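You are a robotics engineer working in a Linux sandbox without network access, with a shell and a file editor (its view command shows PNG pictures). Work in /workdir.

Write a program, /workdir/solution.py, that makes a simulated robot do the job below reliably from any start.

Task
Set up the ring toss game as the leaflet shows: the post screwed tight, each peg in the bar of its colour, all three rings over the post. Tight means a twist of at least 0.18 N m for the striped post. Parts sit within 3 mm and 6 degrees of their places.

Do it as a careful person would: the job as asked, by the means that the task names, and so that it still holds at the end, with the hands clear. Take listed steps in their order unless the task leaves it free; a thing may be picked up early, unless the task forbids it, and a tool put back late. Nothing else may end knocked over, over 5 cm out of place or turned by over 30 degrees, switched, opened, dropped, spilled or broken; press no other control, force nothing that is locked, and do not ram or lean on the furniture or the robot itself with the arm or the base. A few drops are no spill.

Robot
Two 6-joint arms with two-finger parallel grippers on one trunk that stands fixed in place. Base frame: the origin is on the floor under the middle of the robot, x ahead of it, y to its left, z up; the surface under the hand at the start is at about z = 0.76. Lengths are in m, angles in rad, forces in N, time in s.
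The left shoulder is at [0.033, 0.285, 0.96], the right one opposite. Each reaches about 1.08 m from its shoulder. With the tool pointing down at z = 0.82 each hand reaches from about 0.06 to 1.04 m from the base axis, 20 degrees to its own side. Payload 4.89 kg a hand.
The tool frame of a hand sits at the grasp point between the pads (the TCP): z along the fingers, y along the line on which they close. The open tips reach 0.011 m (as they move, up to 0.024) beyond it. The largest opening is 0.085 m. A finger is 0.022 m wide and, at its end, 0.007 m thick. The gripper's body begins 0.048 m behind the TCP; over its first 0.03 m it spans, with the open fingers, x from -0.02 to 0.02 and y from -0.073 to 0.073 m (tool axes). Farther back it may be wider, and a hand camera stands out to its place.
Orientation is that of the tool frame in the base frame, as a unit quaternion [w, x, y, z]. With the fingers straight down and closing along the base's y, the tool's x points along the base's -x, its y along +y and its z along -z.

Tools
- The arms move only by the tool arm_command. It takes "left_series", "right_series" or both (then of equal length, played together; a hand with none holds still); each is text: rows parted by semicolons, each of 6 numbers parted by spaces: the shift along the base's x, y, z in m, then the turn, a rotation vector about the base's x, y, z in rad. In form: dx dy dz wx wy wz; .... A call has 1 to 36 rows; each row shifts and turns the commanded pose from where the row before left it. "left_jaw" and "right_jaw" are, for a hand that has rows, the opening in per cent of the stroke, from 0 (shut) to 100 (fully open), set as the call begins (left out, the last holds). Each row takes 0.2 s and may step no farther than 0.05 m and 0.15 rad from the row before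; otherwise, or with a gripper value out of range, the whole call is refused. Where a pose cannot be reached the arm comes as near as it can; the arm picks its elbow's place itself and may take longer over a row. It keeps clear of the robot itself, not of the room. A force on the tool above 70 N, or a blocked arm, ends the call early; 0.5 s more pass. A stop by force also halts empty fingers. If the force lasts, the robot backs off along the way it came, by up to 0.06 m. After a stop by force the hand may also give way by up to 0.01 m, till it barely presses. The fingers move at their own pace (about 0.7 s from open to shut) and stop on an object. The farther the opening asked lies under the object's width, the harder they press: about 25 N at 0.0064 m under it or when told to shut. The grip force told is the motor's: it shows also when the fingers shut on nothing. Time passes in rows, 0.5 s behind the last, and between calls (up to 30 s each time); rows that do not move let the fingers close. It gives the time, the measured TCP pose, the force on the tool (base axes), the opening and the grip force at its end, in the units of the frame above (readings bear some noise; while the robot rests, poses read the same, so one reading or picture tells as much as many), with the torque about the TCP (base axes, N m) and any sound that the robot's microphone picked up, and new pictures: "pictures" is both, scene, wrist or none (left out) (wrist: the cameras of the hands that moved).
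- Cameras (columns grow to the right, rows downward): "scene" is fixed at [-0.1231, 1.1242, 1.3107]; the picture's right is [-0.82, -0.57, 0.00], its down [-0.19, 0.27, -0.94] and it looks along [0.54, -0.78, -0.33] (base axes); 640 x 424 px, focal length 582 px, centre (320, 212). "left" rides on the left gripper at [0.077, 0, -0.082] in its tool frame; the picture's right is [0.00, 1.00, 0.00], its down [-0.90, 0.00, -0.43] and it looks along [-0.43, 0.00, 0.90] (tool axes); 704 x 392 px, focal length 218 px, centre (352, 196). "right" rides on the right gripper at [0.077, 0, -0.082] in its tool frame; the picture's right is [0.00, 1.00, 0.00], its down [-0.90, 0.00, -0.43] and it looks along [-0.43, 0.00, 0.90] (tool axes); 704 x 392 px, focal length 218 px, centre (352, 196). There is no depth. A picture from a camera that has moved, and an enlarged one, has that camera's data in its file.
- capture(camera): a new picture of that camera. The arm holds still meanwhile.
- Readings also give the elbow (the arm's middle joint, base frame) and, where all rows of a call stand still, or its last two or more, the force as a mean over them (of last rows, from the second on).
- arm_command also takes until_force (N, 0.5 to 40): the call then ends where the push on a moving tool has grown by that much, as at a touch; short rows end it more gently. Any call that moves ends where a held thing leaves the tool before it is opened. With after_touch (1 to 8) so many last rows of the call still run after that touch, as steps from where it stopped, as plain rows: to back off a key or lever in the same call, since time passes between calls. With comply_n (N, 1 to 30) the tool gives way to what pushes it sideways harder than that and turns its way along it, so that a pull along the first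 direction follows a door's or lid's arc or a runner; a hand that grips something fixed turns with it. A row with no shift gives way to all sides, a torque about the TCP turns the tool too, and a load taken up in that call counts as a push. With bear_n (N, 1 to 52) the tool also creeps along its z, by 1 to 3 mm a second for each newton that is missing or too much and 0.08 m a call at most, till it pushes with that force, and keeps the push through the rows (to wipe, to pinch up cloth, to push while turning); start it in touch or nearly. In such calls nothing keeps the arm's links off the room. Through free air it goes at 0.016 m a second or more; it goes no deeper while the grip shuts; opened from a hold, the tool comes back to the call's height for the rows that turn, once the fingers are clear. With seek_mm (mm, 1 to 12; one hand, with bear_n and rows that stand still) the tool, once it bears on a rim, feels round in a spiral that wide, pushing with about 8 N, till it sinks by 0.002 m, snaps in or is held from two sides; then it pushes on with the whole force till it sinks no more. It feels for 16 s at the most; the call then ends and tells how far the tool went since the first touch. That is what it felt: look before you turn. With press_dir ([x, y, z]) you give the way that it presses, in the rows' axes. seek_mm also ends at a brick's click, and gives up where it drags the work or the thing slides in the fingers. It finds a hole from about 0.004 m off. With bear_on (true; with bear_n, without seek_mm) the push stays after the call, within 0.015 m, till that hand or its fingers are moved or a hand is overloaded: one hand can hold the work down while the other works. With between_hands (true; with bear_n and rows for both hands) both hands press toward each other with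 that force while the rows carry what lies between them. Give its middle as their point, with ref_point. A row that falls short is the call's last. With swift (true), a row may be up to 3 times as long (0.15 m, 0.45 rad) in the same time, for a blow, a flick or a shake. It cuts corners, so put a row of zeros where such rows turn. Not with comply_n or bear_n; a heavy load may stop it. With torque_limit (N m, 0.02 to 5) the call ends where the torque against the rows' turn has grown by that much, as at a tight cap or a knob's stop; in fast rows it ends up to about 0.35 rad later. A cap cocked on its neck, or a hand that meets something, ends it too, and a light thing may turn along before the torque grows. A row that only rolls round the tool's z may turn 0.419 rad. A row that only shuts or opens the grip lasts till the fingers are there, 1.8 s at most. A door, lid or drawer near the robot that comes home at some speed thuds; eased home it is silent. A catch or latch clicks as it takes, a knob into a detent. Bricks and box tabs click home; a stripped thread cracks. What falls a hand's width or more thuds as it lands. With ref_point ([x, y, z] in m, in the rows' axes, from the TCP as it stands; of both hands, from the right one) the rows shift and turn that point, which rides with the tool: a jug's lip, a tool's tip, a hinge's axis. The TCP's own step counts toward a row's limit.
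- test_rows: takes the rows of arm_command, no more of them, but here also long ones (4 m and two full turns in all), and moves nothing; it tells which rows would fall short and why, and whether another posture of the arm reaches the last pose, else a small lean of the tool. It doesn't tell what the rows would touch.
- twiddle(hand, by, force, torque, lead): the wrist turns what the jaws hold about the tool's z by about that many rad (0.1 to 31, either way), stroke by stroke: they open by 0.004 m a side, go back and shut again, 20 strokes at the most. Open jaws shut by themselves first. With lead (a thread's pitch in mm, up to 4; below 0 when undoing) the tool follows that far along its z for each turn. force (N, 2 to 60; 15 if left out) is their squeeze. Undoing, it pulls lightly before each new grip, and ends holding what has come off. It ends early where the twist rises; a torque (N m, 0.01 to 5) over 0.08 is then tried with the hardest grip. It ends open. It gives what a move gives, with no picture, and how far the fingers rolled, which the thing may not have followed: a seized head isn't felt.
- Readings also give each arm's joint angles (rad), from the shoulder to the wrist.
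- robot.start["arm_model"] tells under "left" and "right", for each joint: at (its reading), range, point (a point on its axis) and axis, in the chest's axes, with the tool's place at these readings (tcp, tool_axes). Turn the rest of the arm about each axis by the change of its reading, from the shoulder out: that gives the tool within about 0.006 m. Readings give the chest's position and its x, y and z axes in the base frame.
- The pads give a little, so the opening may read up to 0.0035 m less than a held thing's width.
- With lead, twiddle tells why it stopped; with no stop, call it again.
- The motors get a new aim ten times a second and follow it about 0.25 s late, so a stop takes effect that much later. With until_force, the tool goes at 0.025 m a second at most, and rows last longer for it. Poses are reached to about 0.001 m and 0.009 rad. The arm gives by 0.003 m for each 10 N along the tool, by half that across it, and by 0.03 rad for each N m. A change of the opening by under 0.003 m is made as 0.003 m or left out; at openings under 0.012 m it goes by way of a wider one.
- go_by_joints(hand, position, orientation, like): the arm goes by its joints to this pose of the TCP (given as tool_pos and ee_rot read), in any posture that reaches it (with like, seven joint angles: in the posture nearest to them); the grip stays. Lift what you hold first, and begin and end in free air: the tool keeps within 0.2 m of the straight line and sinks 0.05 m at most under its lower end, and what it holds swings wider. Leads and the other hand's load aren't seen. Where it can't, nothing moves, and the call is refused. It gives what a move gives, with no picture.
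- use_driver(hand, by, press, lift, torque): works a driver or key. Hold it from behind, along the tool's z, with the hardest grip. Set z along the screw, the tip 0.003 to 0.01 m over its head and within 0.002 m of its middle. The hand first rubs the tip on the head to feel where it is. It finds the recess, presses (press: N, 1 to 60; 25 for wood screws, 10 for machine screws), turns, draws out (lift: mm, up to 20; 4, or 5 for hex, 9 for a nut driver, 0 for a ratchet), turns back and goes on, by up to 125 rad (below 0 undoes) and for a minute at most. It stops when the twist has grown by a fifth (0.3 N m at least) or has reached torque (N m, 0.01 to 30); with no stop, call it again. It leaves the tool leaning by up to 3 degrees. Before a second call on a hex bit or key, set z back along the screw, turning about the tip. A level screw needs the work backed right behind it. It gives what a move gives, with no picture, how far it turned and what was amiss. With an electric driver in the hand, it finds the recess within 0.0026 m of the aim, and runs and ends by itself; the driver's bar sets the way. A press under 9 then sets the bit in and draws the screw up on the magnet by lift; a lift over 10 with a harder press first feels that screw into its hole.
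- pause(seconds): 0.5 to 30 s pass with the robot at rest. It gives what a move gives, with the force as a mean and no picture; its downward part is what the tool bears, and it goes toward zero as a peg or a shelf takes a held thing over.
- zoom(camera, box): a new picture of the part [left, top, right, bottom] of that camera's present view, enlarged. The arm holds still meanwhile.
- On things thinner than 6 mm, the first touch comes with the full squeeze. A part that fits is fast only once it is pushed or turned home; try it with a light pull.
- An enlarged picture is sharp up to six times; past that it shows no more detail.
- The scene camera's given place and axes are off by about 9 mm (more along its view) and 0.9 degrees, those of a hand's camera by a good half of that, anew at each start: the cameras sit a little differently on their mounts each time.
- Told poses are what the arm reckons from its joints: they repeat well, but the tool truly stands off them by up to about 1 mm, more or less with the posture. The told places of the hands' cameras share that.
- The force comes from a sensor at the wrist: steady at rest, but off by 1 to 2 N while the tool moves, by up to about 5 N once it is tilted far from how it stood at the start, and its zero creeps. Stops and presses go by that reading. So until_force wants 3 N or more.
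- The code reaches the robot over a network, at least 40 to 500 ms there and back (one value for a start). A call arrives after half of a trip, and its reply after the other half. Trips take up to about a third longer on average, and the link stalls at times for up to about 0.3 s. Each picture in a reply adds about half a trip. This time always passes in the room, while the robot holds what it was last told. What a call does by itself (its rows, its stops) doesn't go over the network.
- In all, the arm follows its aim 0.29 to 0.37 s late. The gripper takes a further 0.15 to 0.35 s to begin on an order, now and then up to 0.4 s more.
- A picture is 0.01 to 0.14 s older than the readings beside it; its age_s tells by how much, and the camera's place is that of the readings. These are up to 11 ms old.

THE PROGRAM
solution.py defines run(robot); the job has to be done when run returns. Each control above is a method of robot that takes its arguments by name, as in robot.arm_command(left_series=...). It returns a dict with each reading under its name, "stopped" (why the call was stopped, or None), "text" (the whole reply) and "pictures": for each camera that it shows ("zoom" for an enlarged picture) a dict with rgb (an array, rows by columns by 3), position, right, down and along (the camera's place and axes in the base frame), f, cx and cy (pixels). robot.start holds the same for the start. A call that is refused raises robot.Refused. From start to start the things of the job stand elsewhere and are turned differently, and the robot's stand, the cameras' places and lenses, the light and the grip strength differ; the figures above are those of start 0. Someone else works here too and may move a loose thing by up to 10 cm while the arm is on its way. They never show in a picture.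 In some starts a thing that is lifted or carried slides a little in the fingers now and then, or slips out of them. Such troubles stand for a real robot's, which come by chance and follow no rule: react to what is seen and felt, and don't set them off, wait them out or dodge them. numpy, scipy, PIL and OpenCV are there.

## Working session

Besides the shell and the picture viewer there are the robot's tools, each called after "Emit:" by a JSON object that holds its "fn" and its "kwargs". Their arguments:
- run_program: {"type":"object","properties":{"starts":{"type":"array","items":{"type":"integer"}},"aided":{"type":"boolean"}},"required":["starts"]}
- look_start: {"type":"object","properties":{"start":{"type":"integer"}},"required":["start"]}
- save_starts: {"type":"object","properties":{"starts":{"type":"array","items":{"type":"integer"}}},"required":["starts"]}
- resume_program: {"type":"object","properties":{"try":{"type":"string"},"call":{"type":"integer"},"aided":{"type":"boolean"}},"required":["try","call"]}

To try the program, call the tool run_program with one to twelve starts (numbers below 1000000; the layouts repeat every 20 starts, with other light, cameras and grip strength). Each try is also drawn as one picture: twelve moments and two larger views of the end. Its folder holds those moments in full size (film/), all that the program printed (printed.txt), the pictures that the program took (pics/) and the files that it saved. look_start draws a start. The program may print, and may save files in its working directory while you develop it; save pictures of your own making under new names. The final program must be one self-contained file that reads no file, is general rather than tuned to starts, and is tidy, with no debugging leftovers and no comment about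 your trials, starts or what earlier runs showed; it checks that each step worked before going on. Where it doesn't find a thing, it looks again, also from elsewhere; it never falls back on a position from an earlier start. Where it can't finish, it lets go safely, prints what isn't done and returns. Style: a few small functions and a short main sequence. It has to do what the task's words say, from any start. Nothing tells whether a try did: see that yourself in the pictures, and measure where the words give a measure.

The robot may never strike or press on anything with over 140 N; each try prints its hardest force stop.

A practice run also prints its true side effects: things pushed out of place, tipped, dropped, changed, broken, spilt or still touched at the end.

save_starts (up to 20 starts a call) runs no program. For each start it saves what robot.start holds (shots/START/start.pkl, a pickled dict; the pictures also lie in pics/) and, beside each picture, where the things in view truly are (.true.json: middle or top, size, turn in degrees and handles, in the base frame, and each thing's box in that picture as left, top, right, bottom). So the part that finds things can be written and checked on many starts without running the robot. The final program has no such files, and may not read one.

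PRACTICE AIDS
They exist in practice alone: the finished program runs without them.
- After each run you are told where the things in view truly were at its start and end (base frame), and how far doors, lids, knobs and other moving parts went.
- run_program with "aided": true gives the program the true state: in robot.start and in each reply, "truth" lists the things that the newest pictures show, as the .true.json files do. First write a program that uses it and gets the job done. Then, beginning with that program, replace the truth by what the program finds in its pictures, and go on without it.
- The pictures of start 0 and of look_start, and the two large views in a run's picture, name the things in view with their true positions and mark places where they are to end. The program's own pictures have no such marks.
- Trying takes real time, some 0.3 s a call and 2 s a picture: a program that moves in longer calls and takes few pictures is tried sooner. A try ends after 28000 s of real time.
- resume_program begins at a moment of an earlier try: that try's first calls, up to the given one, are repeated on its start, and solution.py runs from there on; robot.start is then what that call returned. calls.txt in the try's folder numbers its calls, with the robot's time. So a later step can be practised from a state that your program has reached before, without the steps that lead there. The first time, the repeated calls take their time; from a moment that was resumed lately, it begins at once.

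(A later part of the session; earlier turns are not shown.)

```bash
cd /workdir; cat src/a_vis.py
```

```text
"""Sets up the ring toss game: the red bar, the post, the four pegs and the three rings.

Each part is found by its paints in the hand cameras' pictures and measured by fitting a model to its edges.
"""
from itertools import product

import cv2
import numpy as np
from scipy.linalg import block_diag
from scipy.spatial.distance import cdist
from scipy.spatial.transform import Rotation

# ---------------------------------------------------------------- poses (4 x 4 matrices)


def pose(x=0.0, y=0.0, z=0.0, rx=0.0, ry=0.0, rz=0.0):
    """The pose with this shift and this rotation vector."""
    T = np.eye(4)
    T[:3, :3] = Rotation.from_rotvec([rx, ry, rz]).as_matrix()
    T[:3, 3] = x, y, z
    return T


inv, norm = np.linalg.inv, np.linalg.norm
DOWN = pose(ry=np.pi)


def unit(v):
    return v / (norm(v, axis=-1, keepdims=True) + 1e-12)


def apply(T, points):
    return np.asarray(points) @ T[:3, :3].T + T[:3, 3]


def nudged(T, step):
    """T shifted, and turned about its own origin, by a step given in base axes."""
    new = pose(0, 0, 0, *step[3:]) @ T
    new[:3, 3] = T[:3, 3] + step[:3]
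    return new


def between(A, B):
    """The step that takes pose A to pose B."""
    return np.r_[B[:3, 3] - A[:3, 3], Rotation.from_matrix(B[:3, :3] @ A[:3, :3].T).as_rotvec()]


def distance(A, B):
    return norm(A[:3, 3] - B[:3, 3])


def raised(T, height):
    return pose(z=height) @ T


def heading(T):
    return np.arctan2(T[1, 0], T[0, 0])


def tilt(T):
    return np.arccos(np.clip(T[2, 2], -1, 1))


def level(T, yaw):
    """The upright pose at T's place with this heading."""
    return pose(*T[:3, 3], rz=yaw)


def turns(count, whole=2 * np.pi):
    return [pose(rz=whole * k / count) for k in range(count)]


# ---------------------------------------------------------------- shapes of the parts and of the gripper

RED, YELLOW, GLOSSY_YELLOW, WHITE, DARK, WOOD, PLAIN, BEHIND = range(8)
TABLE, BOARD, RACK = 0.76, 0.769, 0.789
BAR_HEIGHT, HOLE_AT, STUD, TENON = 0.022, 0.126, 0.013, 0.016
POST_HEIGHT, RING_RADIUS, RING_WALL, RING_HEIGHT = 0.119, 0.037, 0.0184, 0.017
PITCH, TIGHT = 1.25, 0.28


class Shape:
    """A kind of part: a painted mesh, made of closed sheets of four-sided faces.

    stands are its poses as laid out and lies those after a fall. count is how many there are, grip its width in the
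    fingers, opening theirs to take it, and spins the number of ways round in which it may be taken and set down.
    least is the share of its edges that a picture has to show for it to count as still there.
    """

    def __init__(self, name, sheets, stands=(), lies=(), count=1, grip=0.036, opening=0.05, spins=48, least=0.3):
        self.name, self.sheets, self.stands, self.lies = name, sheets, list(stands), list(lies)
        self.count, self.grip, self.opening, self.spins, self.least = count, grip, opening, spins, least
        quads, paints, ends, sides = [], [], [], []
        for grid, paint in sheets:
            rolled = np.roll(grid, -1, axis=1)
            face = sum(map(len, quads)) + np.arange(paint.size).reshape(paint.shape)
            quads.append(np.stack([grid[:-1], rolled[:-1], rolled[1:], grid[1:]], 2).reshape(-1, 4, 3))
            paints.append(paint.ravel())
            ends += [np.stack([grid[:-1], grid[1:]], 2), np.stack([grid[1:-1], rolled[1:-1]], 2)]
            sides += [np.stack([face, np.roll(face, 1, axis=1)], 2), np.stack([face[:-1], face[1:]], 2)]
        self.quads, self.paint = np.concatenate(quads), np.concatenate(paints)
        self.ends = np.concatenate([e.reshape(-1, 2, 3) for e in ends])
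        self.sides = np.concatenate([s.reshape(-1, 2) for s in sides])
        self.centre = self.quads.mean(1)
        self.normal = unit(np.cross(self.quads[:, 2] - self.quads[:, 0], self.quads[:, 3] - self.quads[:, 1]))
        corners = self.quads.reshape(-1, 3)
        self.points = corners[np.unique(np.rint(corners / 0.005), axis=0, return_index=True)[1]]
        self.box = np.array([[corners.min(0), corners.max(0)]])
        self.middle = self.box[0].mean(0)

    def joined(self, other, T):
        """This shape with another one built into it at pose T."""
        return Shape(self.name, self.sheets + [(apply(T, grid), paint) for grid, paint in other.sheets])


def lathe(profile, x=0.0, around=32, fine=0.004):
    """A sheet turned about z from (radius, height, paint up to the next point)."""
    rows, paints = [profile[0][:2]], []
    for (r0, z0, paint), (r1, z1, _) in zip(profile, profile[1:]):
        count = int(np.hypot(r1 - r0, z1 - z0) / fine) + 1
        rows += list(np.linspace([r0, z0], [r1, z1], count + 1)[1:])
        paints += [paint] * count
    r, z = np.array(rows).T[:, :, None]
    angle = np.arange(around) * 2 * np.pi / around
    grid = np.stack([x + r * np.cos(angle), r * np.sin(angle), z + 0 * angle], 2)
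    return grid, np.repeat(np.array(paints)[:, None], around, 1)


def bar_sheets(paint, stripe, notch, holes=()):
    """A bar along x with its top at z = 0; notch gives its foot and top in the middle."""
    cuts = np.r_[0.006, 0.0184, np.linspace(0.0185, 0.069, 8), 0.075, 0.083, np.linspace(0.089, 0.15, 10)]
    across, grid = np.linspace(0.018, -0.018, 6), []
    for x in np.r_[-cuts[::-1], cuts]:
        foot, top = notch if abs(x) < 0.01845 else (-BAR_HEIGHT, 0.0)
        grid.append([(x, y, top) for y in across] + [(x, y, foot) for y in across[::-1]])
    grid = np.array([[(-0.15, 0, -0.011)] * 12] + grid + [[(0.15, 0, -0.011)] * 12])
    middle = np.abs(grid[:-1, 0, 0] + grid[1:, 0, 0]) / 2
    paints = np.full((len(middle), 12), paint)
    paints[np.abs(np.abs(middle - 0.079) - 0.007) < 0.001, :5] = stripe
    holes = [(-HOLE_AT, 0.0063), (HOLE_AT, 0.0063), *holes]
    return [(grid, paints)] + [lathe([(r + 0.002, 1e-4, paint), (r, 1e-4, DARK), (0, 1e-4, DARK)], x, 20, 1)
                               for x, r in holes]


def lying(radius):
    """The ways a round part lies on its side."""
    return [pose(z=TABLE + 0.004 + radius) @ turn @ pose(ry=np.pi / 2) for turn in turns(48)]


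def peg_shape(name, paint):
    """A peg with its shoulder at z = 0."""
    shaft = [(0, -TENON, WOOD), (0.0058, -TENON, WOOD), (0.0058, 0, PLAIN), (0.01, 0, paint), (0.01, 0.055, PLAIN)]
    head = [(0.012 * np.sin(a), 0.064 - 0.012 * np.cos(a), WHITE) for a in np.linspace(0.9, np.pi, 10)]
    lies = lying(0.01) + [pose(z=TABLE + TENON + 0.004)]
    return Shape(name, [lathe(shaft + head)], [pose(z=RACK)], lies, 2, grip=0.02, opening=0.044)


def post_shape():
    """The post with its foot at z = 0."""
    bands = [(0.0145, 0.02 * k, RED if k % 2 else WHITE) for k in range(6)]
    top = [(0.0145, 0.108, RED), (0.009, 0.1175, RED), (0, POST_HEIGHT, RED)]
    lies = lying(0.0145) + [pose(z=TABLE + BAR_HEIGHT + 0.004)]
    return Shape("post", [lathe([(0, 0, PLAIN)] + bands + top)], [pose(z=BOARD)], lies, grip=0.029, opening=0.053)


def ring_shape():
    """A ring about z with its middle at z = 0; its wall is a rounded square."""
    angle = np.linspace(-np.pi / 2, 1.5 * np.pi, 25)
    wall = np.stack([np.cos(angle), np.sin(angle)], 1)
    wall *= np.sum(np.abs(wall) ** 3.5, 1, keepdims=True) ** (-1 / 3.5) * [RING_WALL / 2, RING_HEIGHT / 2]
    grid, paint = lathe([(RING_RADIUS + r, z, WHITE) for r, z in wall], around=48)
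    paint[:, np.arange(48) % 12 < 4] = RED
    stands = [pose(z=BOARD + RING_HEIGHT / 2) @ turn for turn in turns(9, np.pi / 2)]
    lies = [raised(T, height) for T in stands for height in (-0.009, 0.013, 0.03, 0.047)]
    return Shape("ring", [(grid, paint)], stands, lies, 3, grip=0.02, opening=0.034)


ACROSS = pose(rz=np.pi / 2)
YELLOW_BAR = Shape("base", bar_sheets(GLOSSY_YELLOW, DARK, (-BAR_HEIGHT, -0.011)), least=0.5)
RED_BAR = Shape("red bar", bar_sheets(RED, WHITE, (-0.011, 0.0), [(0.0, 0.0046)]),
                *([pose(z=z + BAR_HEIGHT) @ turn for turn in turns(45, np.pi)] for z in (BOARD, TABLE)),
                spins=2, least=0.5)
YELLOW_PEG, RED_PEG = peg_shape("yellow peg", YELLOW), peg_shape("red peg", RED)
POST, RING = post_shape(), ring_shape()


def gripper_boxes(opening):
    """The low and high corners of boxes round the fingers, the linkage, the camera and the wrist, in tool axes."""
    o = opening / 2
    finger = np.array([[(-0.011, o, -0.014), (0.011, o + 0.007, 0.024)],
                       [(-0.011, o, -0.02), (0.011, o + 0.015, 0.017)],
                       [(-0.016, o, -0.04), (0.016, o + 0.035, -0.017)],
                       [(-0.02, o, -0.055), (0.02, min(o + 0.045, 0.073), -0.04)]])
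    body = [[(-0.02, -0.07, -0.105), (0.02, 0.07, -0.055)], [(-0.056, -0.015, -0.125), (0, 0.015, -0.087)],
            [(0, -0.015, -0.13), (0.1, 0.015, -0.085)], [(-0.04, -0.04, -0.3), (0.04, 0.04, -0.105)]]
    return np.concatenate([finger, np.sort(finger * [1, -1, 1], 1), body])


# ---------------------------------------------------------------- seeing


def ramp(value, low, high):
    return np.clip((value - low) / (high - low), 0, 1)


def camera_pose(picture):
    T = np.eye(4)
    T[:3] = np.array([picture[key] for key in ("right", "down", "along", "position")]).T
    return T


class View:
    """A hand camera's picture with its pose, what the hand held, and how much each pixel looks like each paint.

    Glossy yellow takes in the pale shades of a flat face under glare; plain yellow has to differ from wood.
    """

    def __init__(self, picture, mount, tool, opening, load=None, held=None):
        self.told, self.tool, self.boxes = camera_pose(picture), tool, gripper_boxes(opening)[:8]
        self.camera = self.told @ mount
        self.f, self.middle = picture["f"], np.array([picture["cx"], picture["cy"]]) - 0.5
        self.rgb = cv2.GaussianBlur(picture["rgb"].astype(np.float32), (0, 0), 0.7)
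        self.last = np.array(self.rgb.shape[1::-1]) - 1
        r, g, b = self.rgb.transpose(2, 0, 1) + 4
        most, least = np.maximum(np.maximum(r, g), b), np.minimum(np.minimum(r, g), b)
        self.paints = np.stack([
            ramp((r - g) / most, 0.2, 0.35) * ramp((g - b) / (most - least + 1), 0.4, 0.28),
            ramp((g - b) / most, 0.36, 0.5),
            ramp((g - b) / most, 0.1, 0.25),
            ramp(least / most, 0.55, 0.72) * ramp(most, 60, 100),
            ramp(most / cv2.dilate(most, np.ones((11, 11))), 0.85, 0.65) * ramp((b - r) / most, 0.7, 0.5),
            ramp((r - b) / most, 0.1, 0.25) * ramp((r - g) / most, 0.5, 0.4),
            0 * r, 0 * r], 2)
        self.load, self.cover = load, load and self.draw(load, tool @ held)[0]

    def project(self, points, camera=None):
        """Pixels and depths of points in the base frame."""
        local = apply(inv(self.camera if camera is None else camera), points)
        depth = np.maximum(local[..., 2], 1e-3)
        return self.f * local[..., :2] / depth[..., None] + self.middle, depth

    def holds(self, pixels, border=0):
        return np.all((pixels >= border) & (pixels <= self.last - border), axis=-1)

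    def draw(self, shape, T):
        """A shape's depth at each pixel, which of its faces look this way, and the pixels of their middles."""
        front = np.sum(shape.normal * (apply(inv(T), self.camera[:3, 3]) - shape.centre), 1) > 0
        corners, depths = self.project(apply(T, shape.quads))
        nearest = np.full(self.rgb.shape[:2], 9.0, np.float32)
        drawn = np.flatnonzero(front & self.holds(corners, -200).all(1))
        depth, polygons = depths.mean(1), np.rint(np.clip(corners, -999, 9999)).astype(np.int32)
        for face in drawn[np.argsort(-depth[drawn])]:
            cv2.fillConvexPoly(nearest, polygons[face], float(depth[face]))
        return nearest, front, corners.mean(1)

    def hides(self, points):
        """Which of the points lie behind the gripper."""
        eye = apply(inv(self.tool), self.camera[:3, 3])
        rays = apply(inv(self.tool), points) - eye + 1e-9
        cuts = np.sort((self.boxes - eye) / rays[:, None, None], 2)
        enter, leave = cuts[:, :, 0].max(2), cuts[:, :, 1].min(2)
        return np.any((enter < leave) & (enter < 0.97) & (leave > 0), 1)

    def likeness(self, pixels, paint):
        col, row = np.clip(np.rint(pixels), 0, self.last).astype(int).T
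        return self.paints[row.T, col.T, paint]


def outline(shape, T, view):
    """The unhidden edges of a shape: points on it, their pixels, normals there, paints on both sides, depths."""
    nearest, front, middles = view.draw(shape, T)
    if view.load not in (None, shape):
        nearest = np.minimum(nearest, view.cover)
    paints = np.where(front, shape.paint, BEHIND)[shape.sides]
    inner = np.take_along_axis(shape.sides, paints.argmin(1)[:, None], 1)[:, 0]
    paints.sort(1)
    keep = (paints[:, 0] != paints[:, 1]) & (paints != PLAIN).all(1)
    ends, inner, paints = shape.ends[keep], inner[keep], paints[keep]
    points = ends.mean(1)
    tips, _ = view.project(apply(T, ends))
    pixels, depth = view.project(apply(T, points))
    normals = unit(tips[:, 1] - tips[:, 0]) @ [[0, 1], [-1, 0]]
    normals *= np.sign(np.sum(normals * (pixels - middles[inner]), 1))[:, None]
    keep = view.holds(pixels, 3) & (norm(tips[:, 1] - tips[:, 0], axis=1) > 0.3) & ~view.hides(apply(T, points))
    col, row = np.rint(pixels[keep]).astype(int).T
    keep[keep] = nearest[row, col] > depth[keep] - 0.007
    return points[keep], pixels[keep], normals[keep], paints[keep], depth[keep]


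def find_edges(shape, T, view, reach):
    """Where the picture shows each edge of the outline, up to reach (m) off. Also gives the number looked for."""
    points, pixels, normals, paints, depth = outline(shape, T, view)
    if not len(points):
        return points, pixels, normals, 0
    span = int(np.clip(reach * view.f / np.median(depth), 2, 60))
    steps = np.arange(-2 * span - 4, 2 * span + 5) / 2
    line = pixels[:, None] + steps[:, None] * normals[:, None]
    colour = cv2.remap(view.rgb, line.astype(np.float32), None, cv2.INTER_LINEAR, borderMode=cv2.BORDER_REPLICATE)
    slope = norm(colour[:, 5:-3] - colour[:, 3:-5], axis=2)
    inside = view.likeness(line, paints[:, :1])
    outside = np.where(paints[:, 1:] == BEHIND, 1 - 0.8 * inside, view.likeness(line, paints[:, 1:]))
    peak = np.zeros(slope.shape, bool)
    peak[:, 1:-1] = (slope[:, 1:-1] >= slope[:, :-2]) & (slope[:, 1:-1] > slope[:, 2:])
    merit = peak * np.minimum(slope, 25) * inside[:, :-8] * outside[:, 8:] * (1 - 0.3 * np.abs(steps[4:-4]) / span)
    found = np.flatnonzero(merit.max(1) > 3)
    best = merit.argmax(1)[found]
    before, at, after = (slope[found, best + k] for k in (-1, 0, 1))
    offset = steps[best + 4] + 0.25 * (after - before) / (2 * at - before - after)
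    return points[found], pixels[found] + offset[:, None] * normals[found], normals[found], len(points)


def fit(shape, guess, views, slack, reach=0.005, axes=np.eye(4)):
    """Fits a shape's pose to the edges in the views. Gives the pose and the share of its edges that agree.

    slack tells how far off the guess may be along and about the given axes. With six more numbers for the
    camera's mount, the views' cameras are corrected too.
    """
    spread = block_diag(axes[:3, :3], axes[:3, :3], np.eye(len(slack) - 6)) * slack
    x = np.zeros(len(slack))

    def state(x):
        step = spread @ x
        return nudged(guess, step[:6]), [v.told @ pose(*step[6:]) if len(x) > 6 else v.camera for v in views]

    def misses(x):
        T, cameras = state(x)
        return np.concatenate([np.sum((view.project(apply(T, points), camera)[0] - pixels) * normals, 1)
                               for view, camera, (points, pixels, normals, _) in zip(views, cameras, edges)])

    T = guess
    for share in (1, 1, 0.6, 0.35, 0.2):
        edges = [find_edges(shape, T, view, max(share * reach, 0.0008)) for view in views]
        if sum(len(e[0]) for e in edges) < 12:
            return guess, 0.0
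        for _ in range(4):
            miss = misses(x)
            weight = 0.3 / (1 + (miss / max(0.5, 1.5 * np.median(np.abs(miss)))) ** 2)
            slopes = np.stack([misses(x + 1e-3 * e) - miss for e in np.eye(len(x))], 1) * 1e3
            x -= np.linalg.solve(slopes.T * weight @ slopes + np.eye(len(x)), slopes.T * weight @ miss + x)
        T, cameras = state(x)
        for view, camera in zip(views, cameras):
            view.camera = camera
    allowed = np.repeat([0.8 + 0.0004 * v.f / distance(v.camera, T) for v in views], [len(e[0]) for e in edges])
    return T, np.sum(np.abs(misses(x)) < allowed) / (sum(e[3] for e in edges) + 5)


def paint_match(shape, faces, lie, places, view):
    """For a shape in this lie at each of the places, the share of these faces that show their paint."""
    points = places[:, None] + apply(lie, shape.centre[faces])
    pixels, _ = view.project(points)
    seen = np.sum(unit(view.camera[:3, 3] - points) * (shape.normal[faces] @ lie[:3, :3].T), 2) > 0.1
    return np.sum(view.likeness(pixels, shape.paint[faces]) * view.holds(pixels) * seen, 1) / (seen.sum(1) + 0.5)


def candidates(shape, view, lies, low, high, count):
    """The poses, in the given lies anywhere between low and high (x, y), whose paints match best."""
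    grid = np.stack(np.meshgrid(*(np.arange(a, b, 0.003) for a, b in zip(low, high)), [0.0]), -1).reshape(-1, 3)
    paints, found = sorted(set(shape.paint) - {WOOD, PLAIN}), []
    for lie in lies:
        facing = shape.normal @ lie[:3, :3].T @ unit(view.camera[:3, 3] - lie[:3, 3] - grid.mean(0))
        picks = [np.random.default_rng(0).choice(np.flatnonzero((shape.paint == paint) & (facing > -0.3)), 40)
                 for paint in paints]
        pixels, _ = view.project(grid + apply(lie, shape.centre[max(picks[0], key=lambda face: facing[face])]))
        places, score = grid[view.holds(pixels) & (view.likeness(pixels, paints[0]) > 0.2)], 1.0
        for faces in picks:
            match = paint_match(shape, faces, lie, places, view)
            places, score = places[match > 0.25], (score * match)[match > 0.25]
        found += [(score[k], places[k], lie) for k in np.argsort(-score)[:200]]
    best = []
    for _, place, lie in sorted(found, key=lambda f: -f[0]):
        if len(best) < count and all(norm(place - other) > 0.015 for other, _ in best):
            best.append((place, lie))
    return [pose(*place) @ lie for place, lie in best]
```

```bash
cd /workdir; cat src/b_hand.py
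```

```text
# ---------------------------------------------------------------- hands

CAMERA = pose(0.077, 0, -0.0812, ry=-0.4446) @ pose(rz=np.pi / 2)
ARM_LENGTH, WRIST_OFFSET, WRIST_LINK, TOOL_LENGTH = 0.817, 0.1333, 0.1, 0.242
OPEN, TOUCH = 0.085, 5


class Trouble(Exception):
    """A step did not work out."""


def box_gap(boxes, frame, points):
    """The least distance from the points to boxes that ride with this frame; below 0 where one is inside."""
    beyond = np.abs(apply(inv(frame), points)[:, None] - boxes.mean(1)) - (boxes[:, 1] - boxes[:, 0]) / 2
    return np.min(norm(np.maximum(beyond, 0), axis=2) + np.minimum(beyond.max(2), 0), initial=1.0)


class Hand:
    """One arm with its gripper and camera. Its tool pose is kept in the frame of its pictures.

    load is the part in its fingers, held that part's pose in the tool, and taken the same as it was gripped.
    """

    def __init__(self, robot, side):
        self.robot, self.side, self.sign = robot, side, 1 if side == "left" else -1
        self.shoulder = np.add(robot.start["chest position"], robot.start["arm_model"][side]["point"][0])
        self.lens, self.mount, self.bias = robot.start["pictures"][side], np.eye(4), np.zeros(6)
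        self.load = self.taken = self.held = None
        self.read(robot.start)

    def read(self, reply):
        w, *xyz = reply[self.side + "_ee_rot"]
        self.reading = pose(*reply[self.side + "_tool_pos"], *Rotation.from_quat([*xyz, w]).as_rotvec())
        self.tool, self.width = nudged(self.reading, self.bias), reply[self.side + "_width"]
        return reply["stopped"]

    def posture(self, tool):
        """For a tool pose: the places of the wrist's joints, the last one's turn, and the arm's stretch (up to 1)."""
        wrist = apply(tool, [0, 0, -TOOL_LENGTH]) - self.shoulder
        bearing = np.arctan2(wrist[1], wrist[0]) + self.sign * np.arcsin(WRIST_OFFSET / norm(wrist[:2]))
        across = pose(rz=bearing)[:3, 1]
        link = unit(np.cross(tool[:3, 2], across))
        joints = np.cumsum([wrist, -WRIST_LINK * link, self.sign * WRIST_OFFSET * across], 0)
        return joints + self.shoulder, np.arctan2(*-link @ tool[:3, 1::-1]), norm(joints[2]) / ARM_LENGTH

    def attitude(self, tool):
        """A tool pose as its place, its lean from straight down (a rotation vector) and its yaw as the wrist winds."""
        lean = unit(np.cross([0, 0, -1], tool[:3, 2])) * tilt(tool @ DOWN)
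        yaw = heading(pose(0, 0, 0, *-lean) @ tool @ DOWN)
        return np.r_[tool[:3, 3], lean, yaw + 2 * np.pi * np.rint((self.posture(tool)[1] - yaw) / (2 * np.pi))]

    def over(self, x, y, height, yaw=0.0):
        """The pose this high over the table with the fingers down, or as near to that as the arm reaches."""
        tool = pose(x, y, TABLE + height, rz=yaw) @ DOWN
        while self.posture(tool)[2] > 0.97:
            tool[:2, 3] += 0.01 * (self.shoulder[:2] - tool[:2, 3])
        return tool

    def clearance(self, tool, opening, obstacles):
        """How far the gripper and the wrist stay off the obstacles and the boards."""
        boxes, joints = gripper_boxes(opening), self.posture(tool)[0]
        lowest = min(np.min(boxes[8:] * tool[2, :3], 1).sum(1).min() + tool[2, 3], joints[:, 2].min() - 0.07)
        near = obstacles[norm(obstacles - apply(tool, [0, 0, -0.1]), axis=1) < 0.16]
        return min(box_gap(boxes, tool, near), cdist(joints, obstacles).min() - 0.07, lowest - BOARD)

    def merit(self, tool, opening, obstacles):
        """How well a tool pose suits: room round and above it, easy reach, little turn, and little lean, outward."""
        gap = min(self.clearance(raised(tool, height), opening, obstacles) for height in (0, 0.03, 0.06))
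        _, roll, stretch = self.posture(raised(tool, TABLE + 0.22 - tool[2, 3]))
        outward = tool[:2, 2] @ [0.4, -0.9 * self.sign]
        ease = 0.006 * outward - 0.01 * tilt(tool @ DOWN) - 0.002 * abs(heading(tool @ DOWN))
        return min(gap, 0.015) + ease - max(stretch - 0.97, 0) - (abs(roll) > 2.8) - (stretch > 0.99)

    def best(self, tools, opening, obstacles):
        """The tool pose that suits best, and its merit."""
        return max(((tool, self.merit(tool, opening, obstacles)) for tool in tools), key=lambda option: option[1])

    def path(self, goal, shares):
        """Poses on the way to the goal."""
        start, end = self.attitude(self.tool), self.attitude(goal)
        return [pose(*at[:6]) @ pose(rz=at[6]) @ DOWN for at in start + np.outer(shares, end - start)]

    def play(self, rows, jaw=None, **options):
        """Runs the rows, with the jaw's opening in m. Tells why they were stopped, if they were."""
        options[self.side + "_series"] = "; ".join(" ".join(f"{v:.5f}" for v in row) for row in rows)
        if jaw is not None:
            options[self.side + "_jaw"] = float(100 * jaw / OPEN)
        stopped = self.read(self.robot.arm_command(**options))
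        if self.load and (self.width < self.load.shape.grip - 0.006 or "left the" in (stopped or "")):
            lost, self.load = self.load, None
            raise Trouble(f"the {lost.shape.name} slipped out of the fingers")
        return stopped

    def stay(self, jaw=None, **options):
        return self.play(np.zeros((4, 6)), jaw, **options)

    def go(self, goal, jaw=None, **options):
        """Eases the tool to the goal. With until_force it tells whether it touched; any other stop is trouble."""
        for _ in range(2):
            poses = self.path(goal, np.linspace(0, 1, 11))
            pace = 10 * norm(np.reshape([*map(between, poses, poses[1:])], (-1, 2, 3)), axis=2) / [0.035, 0.13]
            poses = self.path(goal, (1 - np.cos(np.linspace(0, np.pi, int(3 + np.pi / 2 * pace.max())))) / 2)
            rows = [*map(between, poses, poses[1:]), np.zeros(6)]
            for k in range(0, len(rows), 36):
                stopped = self.play(rows[k:k + 36], jaw, **options)
                if stopped and options:
                    return True
                if stopped:
                    raise Trouble(f"the {self.side} arm was {stopped}")
            if distance(self.tool, goal) < 0.004:
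                return False
        raise Trouble(f"the {self.side} hand does not get where it should")

    def reach(self, goal):
        """Goes gently to a pose close to things."""
        if self.go(goal, until_force=TOUCH) and distance(self.tool, goal) > 0.003:
            raise Trouble(f"something is in the {self.side} hand's way")

    def rise(self, height):
        self.go(raised(self.tool, height))

    def let_go(self, jaw):
        self.load = None
        self.stay(jaw)

    def screw(self):
        """Screws on what the fingers hold and lets go of it. Tells whether it came tight."""
        self.load = None
        for _ in range(5):
            stopped = self.read(self.robot.twiddle(hand=self.side, by=20, force=20, torque=TIGHT, lead=PITCH))
            if stopped:
                return "torque" in stopped
        return False

    def look(self, points=None):
        """A new view, enlarged round the points if there are any."""
        middle = np.array([self.lens["cx"], self.lens["cy"]])
        centre, half = middle, middle
        if points is not None:
            local = apply(inv(self.tool @ CAMERA @ self.mount), points)
            depth = np.maximum(local[:, 2:], 0.02)
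            pixels, margin = self.lens["f"] * local[:, :2] / depth + middle, self.lens["f"] * 0.015 / depth
            low, high = np.clip([(pixels - margin).min(0), (pixels + margin).max(0)], 0, 2 * middle)
            half = middle * np.clip(((high - low) / 2 / middle).max(), 0.25, 1)
            centre = np.clip((low + high) / 2, half, 2 * middle - half)
        box = np.rint(np.r_[centre - half, centre + half]).astype(int).tolist()
        picture = self.robot.zoom(camera=self.side, box=box)["pictures"]["zoom"]
        self.tool = camera_pose(picture) @ inv(CAMERA)
        self.bias = between(self.reading, self.tool)
        return View(picture, self.mount, self.tool, self.width, self.load and self.load.shape, self.held)


# ---------------------------------------------------------------- parts and the ways to grip them


class Part:
    """A part with its pose: in the base frame while it is loose, in the cross's frame once it is built in."""

    def __init__(self, shape, T):
        self.shape, self.T = shape, T

    @property
    def points(self):
        return apply(self.T, self.shape.points)

    @property
    def middle(self):
        return apply(self.T, self.shape.middle)

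    @property
    def fallen(self):
        """Whether it is a peg or the post, lying on its side."""
        return self.shape not in (RING, RED_BAR) and tilt(self.T) > 0.6


def grips(part):
    """The tool poses in which the part can be taken, in groups that differ only by a turn about the part's axis."""
    T, shape = part.T, part.shape
    if part.fallen:
        flat = pose(*part.middle, rz=np.arctan2(T[1, 2], T[0, 2])) @ pose(z=0.028 - shape.grip / 2)
        return [[flat @ pose(0.015 * np.sign(lean), ry=lean) @ turn @ DOWN]
                for lean in (0.95, 0.6, 0, -0.6) for turn in turns(2)]
    if shape is RING:
        ways = [pose(-0.0088, side * RING_RADIUS, 0.0175, ry=-np.pi / 4) @ pose(rz=np.pi) for side in (-1, 1)]
    elif shape is RED_BAR:
        ways = [pose(along, 0, 0.003) for along in (0.036, 0.049, 0.062)]
    elif shape is POST:
        ways = [pose(z=0.09)]
    else:
        ways = [pose(z=0.04, ry=-lean) for lean in (0, 0.3, 0.6)]
    groups = [[T @ turn @ way @ DOWN for turn in turns(shape.spins)] for way in ways]
    return [[tool for tool in group if tool[2, 3] > np.mean(group, 0)[2, 3] - 0.0015] for group in groups]


def steadying_grips(cross):
    """The tool poses that hold one arm of the cross, leaning away from the post."""
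    return [cross @ turn @ pose(-along, 0, 0.0065, ry=-lean) @ DOWN
            for turn in turns(4) for along, lean in ((0.125, 0.45), (0.125, 0.3), (0.11, 0.35))]
```

```bash
cd /workdir; cat src/c_job.py
```

```text
# ---------------------------------------------------------------- the job

ROUGH = np.array([0.01, 0.01, 0.01, 0.1, 0.1, 0.1])
LEVEL = np.array([0.005, 0.005, 0.005, 0.002, 0.002, 0.05])
ON_TABLE = np.array([0.01, 0.01, 0.001, 0.002, 0.002, 0.05])
IN_FINGERS = np.array([0.001, 0.0005, 0.002, 0.003, 0.01, 0.003])
MOUNT = np.array([0.005, 0.005, 0.01, 0.01, 0.01, 0.01])
SEEN, GLIMPSED = 0.5, 0.35
FEELS = [{}, {"seek_mm": 2}, {"seek_mm": 2}, {"seek_mm": 5}]


def refine(shape, guess, views):
    """Fits a part whose pose is roughly known; one that stands nearly level is taken to stand level."""
    T, support = fit(shape, guess, views, ROUGH / 2, 0.006)
    return fit(shape, level(T, heading(T)), views, LEVEL, 0.003) if tilt(T) < 0.05 else (T, support)


def detect(shape, views, lies, low, high):
    """The poses between low and high (x, y) in which the views show this shape, the surest first."""
    guesses = [guess for view in views for guess in candidates(shape, view, lies, low, high, 8)]
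    fits = [fit(shape, guess, views, ROUGH, 0.006) for guess in guesses]
    return [T for T, support in sorted(fits, key=lambda f: -f[1]) if support > SEEN]


class Job:
    """The two hands and what they know of the table.

    cross is the yellow bar with all that is built into it, and built lists those parts. placed is a part that has
    been put in but not checked yet. fixed holds points on the rack and on the things at the back of the table.
    The parts lie between x = front and x = back, to both sides of site, where the yellow bar was first seen.
    """

    def __init__(self, robot):
        self.troubles = Trouble, robot.Refused
        self.left, self.right = self.hands = Hand(robot, "left"), Hand(robot, "right")
        self.busy, self.cross, self.placed, self.loose, self.built = self.left, None, None, [], []
        self.fixed, self.front, self.back, self.site, self.under_way = np.zeros((0, 3)), 0.3, 1.0, None, False

    # ------------------------------------------------------------ getting about

    def obstacles(self, without=None):
        points = [part.points for part in [self.cross, *self.loose] if part is not without]
        if self.placed not in (None, without):
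            points.append(apply(self.cross.T, self.placed.points))
        return np.concatenate([self.fixed, *points])

    def travel(self, hand, goal, jaw=None):
        """Goes up as far as is needed to clear everything, over to the goal and down to it."""
        def clear(tool):
            cargo = hand.load and box_gap(hand.load.shape.box, tool @ hand.held, obstacles) < 0.02
            return not cargo and hand.clearance(tool, max(hand.width, jaw or 0), obstacles) > 0.012

        obstacles, way = self.obstacles(), hand.path(goal, np.linspace(0, 1, 20))
        for floor in min(hand.tool[2, 3], goal[2, 3]) + np.arange(0, 0.25, 0.015):
            if all(clear(raised(tool, max(floor - tool[2, 3], 0))) for tool in way):
                break
        if goal[2, 3] < TABLE + 0.17:
            floor = max(floor, min(hand.tool[2, 3], goal[2, 3] + 0.04))
        if floor > hand.tool[2, 3] + 0.002:
            hand.rise(floor - hand.tool[2, 3])
        hand.go(raised(goal, max(floor - goal[2, 3], 0)), jaw)
        if floor > goal[2, 3] + 0.002:
            hand.reach(goal)

    def park(self, hand):
        x, y, _ = self.cross.T[:3, 3]
        rest = hand.over(x - 0.12, y + 0.45 * hand.sign, 0.3)
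        if distance(hand.tool, rest) > 0.1:
            self.travel(hand, rest)

    def other(self, hand):
        return self.right if hand is self.left else self.left

    def use(self, hand):
        """Makes this the working hand and takes the other one out of its way."""
        self.park(self.other(hand))
        self.busy = hand
        return hand

    def hand_for(self, y):
        """The hand for work at this y."""
        side = y - self.cross.T[1, 3]
        return self.use(self.busy if abs(side) < 0.13 else self.left if side > 0 else self.right)

    # ------------------------------------------------------------ finding and measuring

    def find_cross(self, hand, shape, T):
        """Looks from several places for the cross, as far as it is built, round the pose T."""
        hand.rise(max(TABLE + 0.24 - hand.tool[2, 3], 0))
        lies = [pose(z=TABLE + BAR_HEIGHT, rz=heading(T) - np.pi / 2) @ turn for turn in turns(45, np.pi)]
        for shift in ((0, 0), (0.1, 0), (0, 0.12), (-0.1, 0), (0, -0.12)):
            hand.go(hand.over(*T[:2, 3] + shift, 0.3))
            for found in detect(shape, [hand.look()], lies, (self.front, -0.4), (self.back, 0.4)):
                return pose(*found[:2, 3], TABLE + BAR_HEIGHT, rz=heading(found))
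        raise Trouble("the yellow bar is not to be seen")

    def calibrate(self, hand):
        """Finds how the camera sits on the hand, from views of the yellow bar with the hand turned."""
        views, T = [], self.cross.T
        for height, yaw in ((0.22, 0), (0.18, hand.sign), (0.18, -hand.sign), (0.11, 0)):
            self.travel(hand, hand.over(*T[:2, 3], height, yaw))
            views.append(hand.look(self.cross.points))
        for reach in (0.015, 0.004):
            T, support = fit(YELLOW_BAR, T, views, np.r_[ON_TABLE, MOUNT], reach)
        if support < 0.7 or fit(YELLOW_BAR, T, views[-1:], ON_TABLE)[1] < SEEN:
            self.cross.T = self.find_cross(hand, YELLOW_BAR, T)
            raise Trouble("the views of the yellow bar do not agree")
        self.cross.T, hand.mount = T, inv(views[0].told) @ views[0].camera

    def see_cross(self, hand, views):
        """Measures the cross again; if it has gone from its place, looks for it and starts the step anew."""
        T, support = fit(self.cross.shape, self.cross.T, views, ON_TABLE, 0.006)
        if support < self.cross.shape.least:
            self.cross.T = self.find_cross(hand, self.cross.shape, self.cross.T)
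            raise Trouble("the cross was not where it had been")
        self.cross.T = T

    def lacks(self, shape):
        """Whether a part of this shape is not accounted for."""
        return sum(part.shape is shape for part in [*self.loose, *self.built, self.placed] if part) < shape.count

    def note(self, part):
        """Takes a part for a loose one, unless it is known already."""
        known = [other.middle for other in self.loose]
        known += [apply(self.cross.T, other.middle) for other in [*self.built, self.placed] if other]
        if self.lacks(part.shape) and all(norm(part.middle - middle) > 0.016 for middle in known):
            self.loose.append(part)

    def survey(self, y):
        """Notes the loose parts on the stretch of table round this y; once the job is under way, also fallen ones."""
        hand, views = self.hand_for(y), []
        for dx, dy in ((-0.2, -0.05), (-0.15, 0.05)):
            self.travel(hand, hand.over(self.back + dx, y + dy, 0.25), OPEN)
            views.append(hand.look())
        self.loose = [part for part in self.loose if abs(part.middle[1] - y) > 0.2]
        for fallen, shape in product(range(1 + self.under_way), (RED_BAR, POST, RING, YELLOW_PEG, RED_PEG)):
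            lies, back = (shape.lies, self.back + 0.06) if fallen else (shape.stands, self.back)
            if self.lacks(shape):
                for T in detect(shape, views, lies, (self.front, y - 0.25), (back, y + 0.25)):
                    self.note(Part(shape, T))

    def get_ready(self):
        """Finds the yellow bar, sets both cameras right on it and looks over the table."""
        if not self.cross:
            ahead = pose(self.left.tool[0, 3] + 0.08, 0.05)
            self.cross = Part(YELLOW_BAR, self.find_cross(self.left, YELLOW_BAR, ahead))
            self.site = self.cross.T[:2, 3]
            self.front, self.back = self.site[0] + [-0.2, 0.14]
            ys, zs = np.mgrid[-0.8:0.8:0.025, 0:0.28:0.025].reshape(2, -1)
            self.fixed = np.c_[self.back + 0.55 * zs, ys, TABLE + zs]
        for hand in self.hands:
            self.calibrate(self.use(hand))
        for side in (-1, 1):
            self.survey(self.site[1] + 0.32 * side)
        rack = np.mgrid[-0.016:0.017:0.008, -0.04:0.041:0.008, 0:1].reshape(3, -1).T
        pegs = [part for part in self.loose if part.shape in (YELLOW_PEG, RED_PEG)]
        self.fixed = np.concatenate([self.fixed] + [rack + peg.T[:3, 3] for peg in pegs])
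        self.under_way = True

    def find(self, target):
        """The loose part that is nearest to this place and fits it; if none is known, looks over the table for one."""
        place = apply(self.cross.T, target.middle)
        stretches = [self.site[1] + dy for dy in (-0.45, -0.15, 0.15, 0.45)]
        stretches.sort(key=lambda y: abs(y - self.busy.tool[1, 3]))
        while not (parts := [part for part in self.loose if part.shape is target.shape]):
            if not stretches:
                raise Trouble(f"no {target.shape.name} is to be seen")
            self.survey(stretches.pop(0))
        return min(parts, key=lambda part: norm(part.middle - place))

    def see_part(self, hand, part, views):
        """Measures a loose part again with one more view; if it is not there any more, forgets it."""
        views.append(hand.look(part.points))
        T, _ = refine(part.shape, part.T, views)
        if fit(part.shape, T, views[-1:], ROUGH / 10, 0.0015)[1] < part.shape.least:
            self.loose.remove(part)
            raise Trouble(f"the {part.shape.name} was not where it had been")
        part.T = T

    def see_load(self, hand, view):
        """Measures how the part sits in the fingers; it may have slid or swung in them."""
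        guesses = [raised(hand.tool @ hand.taken, -0.006 * k) for k in (0, -1, 1, 2, 3)]
        axes = pose(rz=heading(hand.tool @ ACROSS)) @ ACROSS
        guesses += [pose(*0.005 * k * axes[:3, 0]) @ guesses[0] for k in (-1, 1)]
        guesses += [hand.tool @ pose(ry=0.12 * k) @ hand.taken for k in (-2, -1, 1, 2)]
        fits = [fit(hand.load.shape, guess, [view], IN_FINGERS, 0.004, axes) for guess in guesses]
        T, support = max(fits, key=lambda f: f[1] + 0.06 * (f is fits[0]))
        if support > GLIMPSED:
            hand.held = inv(hand.tool) @ T

    def inspect(self, part):
        """Looks from two sides at the part just placed, and gives its pose on the cross."""
        place, views = apply(self.cross.T, part.T[:3, 3]), []
        hand = self.hand_for(place[1])
        points = np.r_[apply(self.cross.T, part.points), self.cross.points]
        for yaw in (0.7, -0.7):
            self.travel(hand, hand.over(*place[:2], 0.19, yaw))
            views.append(hand.look(points[norm(points[:, :2] - place[:2], axis=1) < 0.1]))
        self.see_cross(hand, views)
        guesses = [self.cross.T @ part.T]
        if part.shape is RING:
            lies = [pose(z=place[2]) @ turn for turn in turns(18, np.pi / 2)]
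            for view in views:
                guesses += candidates(RING, view, lies, place[:2] - 0.018, place[:2] + 0.018, 2)
        T, support = max((refine(part.shape, guess, views) for guess in guesses), key=lambda f: f[1])
        if support < GLIMPSED:
            self.placed = None
            raise Trouble(f"the {part.shape.name} is not in its place")
        return inv(self.cross.T) @ T

    def accept(self, part):
        self.cross.shape, self.placed = self.cross.shape.joined(part.shape, part.T), None
        self.built.append(part)

    def check(self, part):
        """Makes sure that a part sits in its place; if it does not, it counts as loose again."""
        T = self.inspect(part)
        if distance(T, part.T) > 0.0025 or tilt(T) > 0.08:
            self.placed = None
            self.loose.append(Part(part.shape, self.cross.T @ T))
            raise Trouble(f"the {part.shape.name} does not sit well")
        self.accept(part)

    # ------------------------------------------------------------ taking and setting down

    def spun(self, hand, shape, T, held):
        """The place T, turned about its axis as suits the hand best, and the merit of that.

        A ring's place is also set aside towards the gripper, which needs that room to pass down the post.
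        """
        aside = pose(*0.009 * (shape is RING) * unit(apply(inv(held), [0, 0, -0.035]) * [1, 1, 0]))
        tools, obstacles = [T @ turn @ aside @ inv(held) for turn in turns(shape.spins)], self.obstacles()
        apart = norm(obstacles[:, :2] - apply(T, shape.middle)[:2], axis=1) > 0.065
        tool, merit = hand.best(tools, shape.opening, obstacles[apart])
        return tool @ held, merit

    def choose_grip(self, hand, part, T):
        """The grip, in the part's frame, that serves best both to take it and to set it down at T, and its merit.

        A grip far off the part's middle counts for less, as the part's weight twists it.
        """
        options = []
        for group in grips(part):
            tool, merit = hand.best(group, part.shape.opening, self.obstacles(part))
            merit -= 0.6 * max(norm(tool[:2, 3] - part.middle[:2]) - 0.039, 0)
            options.append((inv(part.T) @ tool, merit + self.spun(hand, part.shape, T, inv(tool) @ part.T)[1]))
        return max(options, key=lambda option: option[1])

    def take(self, hand, part, grip, views):
        self.travel(hand, raised(part.T @ grip, 0.07))
        self.see_part(hand, part, views)
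        hand.reach(part.T @ grip)
        self.see_part(hand, part, views)
        hand.stay(0)
        self.loose.remove(part)
        if abs(hand.width - part.shape.grip) > 0.004:
            raise Trouble(f"the fingers missed the {part.shape.name}")
        hand.load = part
        hand.held = hand.taken = inv(hand.tool) @ part.T

    def put_down(self, hand, T):
        """Sets the held part down at T, as a loose part."""
        part = Part(hand.load.shape, T)
        hand.rise(0.03)
        self.travel(hand, raised(T @ inv(hand.held), 0.025))
        hand.go(raised(hand.tool, -0.028), until_force=TOUCH)
        hand.let_go(part.shape.opening)
        self.loose.append(part)
        hand.rise(0.06)

    def lay_anew(self, hand, part, place, views):
        """Lays a fallen peg or post between two arms of the cross, pointing so that it can be gripped for its place."""
        shape = part.shape
        lie = pose(z=shape.grip / 2 - BAR_HEIGHT, ry=np.pi / 2) @ pose(z=-shape.box[0, 0, 2])
        spots = [self.cross.T @ turn @ pose(0.036, 0.036, rz=yaw) @ lie for turn in turns(4) for yaw in (0.4, 0.8, 1.2)]
        options = [(spot, *self.choose_grip(hand, part, spot), self.choose_grip(hand, Part(shape, spot), place)[1])
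                   for spot in spots]
        spot, grip, _, _ = max(options, key=lambda option: sum(option[2:]))
        self.take(hand, part, grip, views)
        self.put_down(hand, self.spun(hand, shape, spot, hand.held)[0])

    def fetch(self, target, laid_anew=False):
        """Grips a loose part for this place, unless a hand has one already. Gives the hand that holds it."""
        if self.busy.load:
            return self.busy
        part, place, views = self.find(target), self.cross.T @ target.T, []
        hand = self.hand_for(part.middle[1])
        self.travel(hand, hand.over(*part.middle[:2], part.middle[2] - TABLE + 0.17), part.shape.opening)
        self.see_part(hand, part, views)
        grip, merit = self.choose_grip(hand, part, place)
        if part.fallen and merit < -0.015 and not laid_anew:
            self.lay_anew(hand, part, place, views)
            return self.fetch(target, laid_anew=True)
        self.take(hand, part, grip, views)
        return hand

    def line_up(self, hand, target, height):
        """Brings the held part this high over its place on the cross. Gives the tool pose that seats it."""
        def seat():
            return self.cross.T @ place @ inv(hand.held)

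        place = inv(self.cross.T) @ self.spun(hand, target.shape, self.cross.T @ target.T, hand.held)[0]
        hand.rise(0.04)
        self.travel(hand, raised(seat(), height + 0.018))
        for _ in range(5):
            view = hand.look()
            self.see_cross(hand, [view])
            self.see_load(hand, view)
            error = between(hand.tool, raised(seat(), height))
            if norm(error[:2]) < 0.0006 and abs(error[2]) < 0.003 and norm(error[3:]) < 0.01:
                break
            hand.go(raised(seat(), height))
        return seat()

    def insert(self, hand, target, height, short, feels):
        """Brings the held part from this height to at most this short of its seat, feeling its way off an edge."""
        off = apply(inv(self.cross.T @ target.T), (hand.tool @ hand.held)[:3, 3])
        if norm(off[:2]) < 0.002 and off[2] < short:
            return
        seat = self.line_up(hand, target, height)
        hand.go(raised(seat, -0.002), until_force=TOUCH)
        for feel in feels:
            if hand.tool[2, 3] > seat[2, 3] + short:
                hand.stay(bear_n=10, press_dir=[0, 0, -1], **feel)
        if hand.tool[2, 3] > seat[2, 3] + short:
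            raise Trouble(f"the {target.shape.name} does not go down into its place")

    def release(self, hand, part):
        hand.let_go(part.shape.opening)
        self.placed = part
        hand.rise(0.05)

    def hold_cross(self, hand, tools):
        """Grips the cross in the best of these tool poses."""
        grip = inv(self.cross.T) @ hand.best(tools, 0.055, self.obstacles(self.cross))[0]
        for height in (0.1, 0.04):
            self.travel(hand, raised(self.cross.T @ grip, height), 0.055)
            self.see_cross(hand, [hand.look()])
        hand.reach(self.cross.T @ grip)
        hand.stay(0)
        if abs(hand.width - RED_BAR.grip) > 0.004:
            raise Trouble("the fingers missed the cross")

    def bring_back(self):
        """Slides the yellow bar back to its site, where there is room for the cross."""
        self.put_back()
        hand = self.hand_for(self.cross.T[1, 3])
        self.hold_cross(hand, grips(Part(RED_BAR, self.cross.T))[0])
        shift = pose(*self.site - self.cross.T[:2, 3])
        hand.reach(raised(shift @ hand.tool, 0.002))
        self.cross.T = shift @ self.cross.T
        hand.let_go(0.055)
        hand.rise(0.1)
        self.see_cross(hand, [hand.look()])

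    def push_ring(self, ring, further):
        """Pushes a ring with the fingertips, till the post stands in its middle."""
        options, obstacles, (x, y) = [], self.obstacles(ring), ring.T[:2, 3]
        tips = pose(0.0426 - further, 0, ring.T[2, 3] + 0.002, ry=0.3) @ pose(0.011, 0, 0.024) @ DOWN
        for hand, askew in product(self.hands, np.linspace(-1, 1, 9)):
            side = pose(rz=np.arctan2(y, x) + askew)
            tools = [self.cross.T @ side @ tips @ turn for turn in turns(2)]
            tool, merit = hand.best(tools, 0.025, obstacles)
            options.append((merit - 0.015 * abs(askew) + 0.01 * (hand is self.busy), hand, side, tool))
        _, hand, side, tool = max(options, key=lambda option: option[0])
        end = inv(self.cross.T) @ tool
        start = pose(*side[:3, 0] * (np.hypot(x, y) + further + 0.007)) @ end
        self.use(hand)
        self.travel(hand, raised(self.cross.T @ start, 0.03), 0.025)
        self.see_cross(hand, [hand.look()])
        hand.reach(self.cross.T @ start)
        hand.go(self.cross.T @ end, until_force=TOUCH)
        hand.go(raised(self.cross.T @ start, 0.005))

    # ------------------------------------------------------------ the leaflet's steps

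    def lay_bar(self, bar):
        if not self.placed:
            if norm(self.cross.T[:2, 3] - self.site) > 0.022:
                self.bring_back()
            hand = self.fetch(bar)
            self.insert(hand, bar, 0.03, 0.003, FEELS)
            self.release(hand, bar)
        self.check(bar)

    def screw_post(self, post):
        if not self.placed:
            hand = self.fetch(post)
            helper = self.other(hand)
            self.hold_cross(helper, [T for T in steadying_grips(self.cross.T) if T[0, 2] > 0 > T[1, 2] * helper.sign])
            self.insert(hand, post, STUD + 0.007, STUD - 0.002, FEELS)
            if norm(hand.held[:2, 3]) > 0.003 or tilt(hand.held @ DOWN) > 0.035:
                hand.let_go(POST.opening)
                raise Trouble("the post has to be gripped anew, along its axis")
            if not hand.screw():
                raise Trouble("the post does not come tight")
            self.placed = post
            hand.rise(0.07)
            helper.let_go(0.055)
            helper.rise(0.05)
        self.check(post)

    def set_peg(self, peg):
        if not self.placed:
            hand = self.fetch(peg)
            self.insert(hand, peg, TENON + 0.007, TENON - 0.006, FEELS)
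            hand.stay(bear_n=13, press_dir=[0, 0, -1])
            self.release(hand, peg)
        self.check(peg)

    def hang_ring(self, ring):
        if not self.placed:
            ring.T = pose(z=ring.T[2, 3])
            if not self.busy.load and distance(self.find(ring).T, self.cross.T @ ring.T) < 0.02:
                self.loose.remove(self.find(ring))
                self.placed = ring
            else:
                hand = self.fetch(ring)
                self.insert(hand, ring, POST_HEIGHT + 0.02 - ring.T[2, 3], 0.006, [])
                hand.let_go(0.025)
                self.placed = ring
                hand.go(hand.tool @ pose(z=-0.03))
        for pushes in range(5):
            T = self.inspect(ring)
            ring.T = pose(*T[:2, 3], ring.T[2, 3], rz=heading(T))
            if norm(T[:2, 3]) < 0.0012 + 0.0002 * pushes:
                return self.accept(ring)
            self.push_ring(ring, 0.0003 * pushes)
        raise Trouble("the ring does not come to the middle")

    # ------------------------------------------------------------ when a step fails, and at the end

    def free_hands(self):
        for hand in self.hands:
            if not hand.load and hand.tool[2, 3] < TABLE + 0.15:
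                hand.let_go(min(hand.width + 0.015, OPEN))
                hand.rise(0.06)

    def put_back(self):
        """Sets a held part down where it was taken from."""
        if self.busy.load:
            self.put_down(self.busy, self.busy.load.T)

    def look_again(self):
        """Looks over the table where the working hand is, and at the cross."""
        if not self.busy.load:
            self.survey(self.busy.tool[1, 3])
        self.travel(self.busy, self.busy.over(*self.cross.T[:2, 3], 0.24))
        self.see_cross(self.busy, [self.busy.look()])

    def attempt(self, step, *arguments):
        """Does a step; after trouble frees the hands, looks again and repeats it. Tells whether it is done."""
            try:
                self.free_hands()
                if tried in (3, 6, 9):
                    self.put_back()
                if tried and self.under_way:
                    self.look_again()
                step(*arguments)
                return True
            except self.troubles as trouble:
                print(f"A step failed: {trouble}.")
        return False

    def finish(self):
        """Puts back what is still held and takes the hands clear."""
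        self.under_way = False
        self.put_back()
        for hand in self.hands if self.cross else ():
            self.park(hand)


def leaflet(job):
    """The steps in the leaflet's order, each with the part's place on the cross."""
    steps = [(job.lay_bar, Part(RED_BAR, ACROSS)), (job.screw_post, Part(POST, pose()))]
    steps += [(job.set_peg, Part(shape, arm @ pose(along)))
              for shape, arm in ((YELLOW_PEG, pose()), (RED_PEG, ACROSS)) for along in (-HOLE_AT, HOLE_AT)]
    return steps + [(job.hang_ring, Part(RING, pose(z=(k + 0.5) * RING_HEIGHT))) for k in range(3)]


def run(robot):
    job = Job(robot)
    steps = leaflet(job)
    if job.attempt(job.get_ready):
        while steps and job.attempt(*steps[0]):
            del steps[0]
    job.attempt(job.finish)
    print("Not in place: " + ", ".join(part.shape.name for _, part in steps) if steps else "The game is set up.")
```

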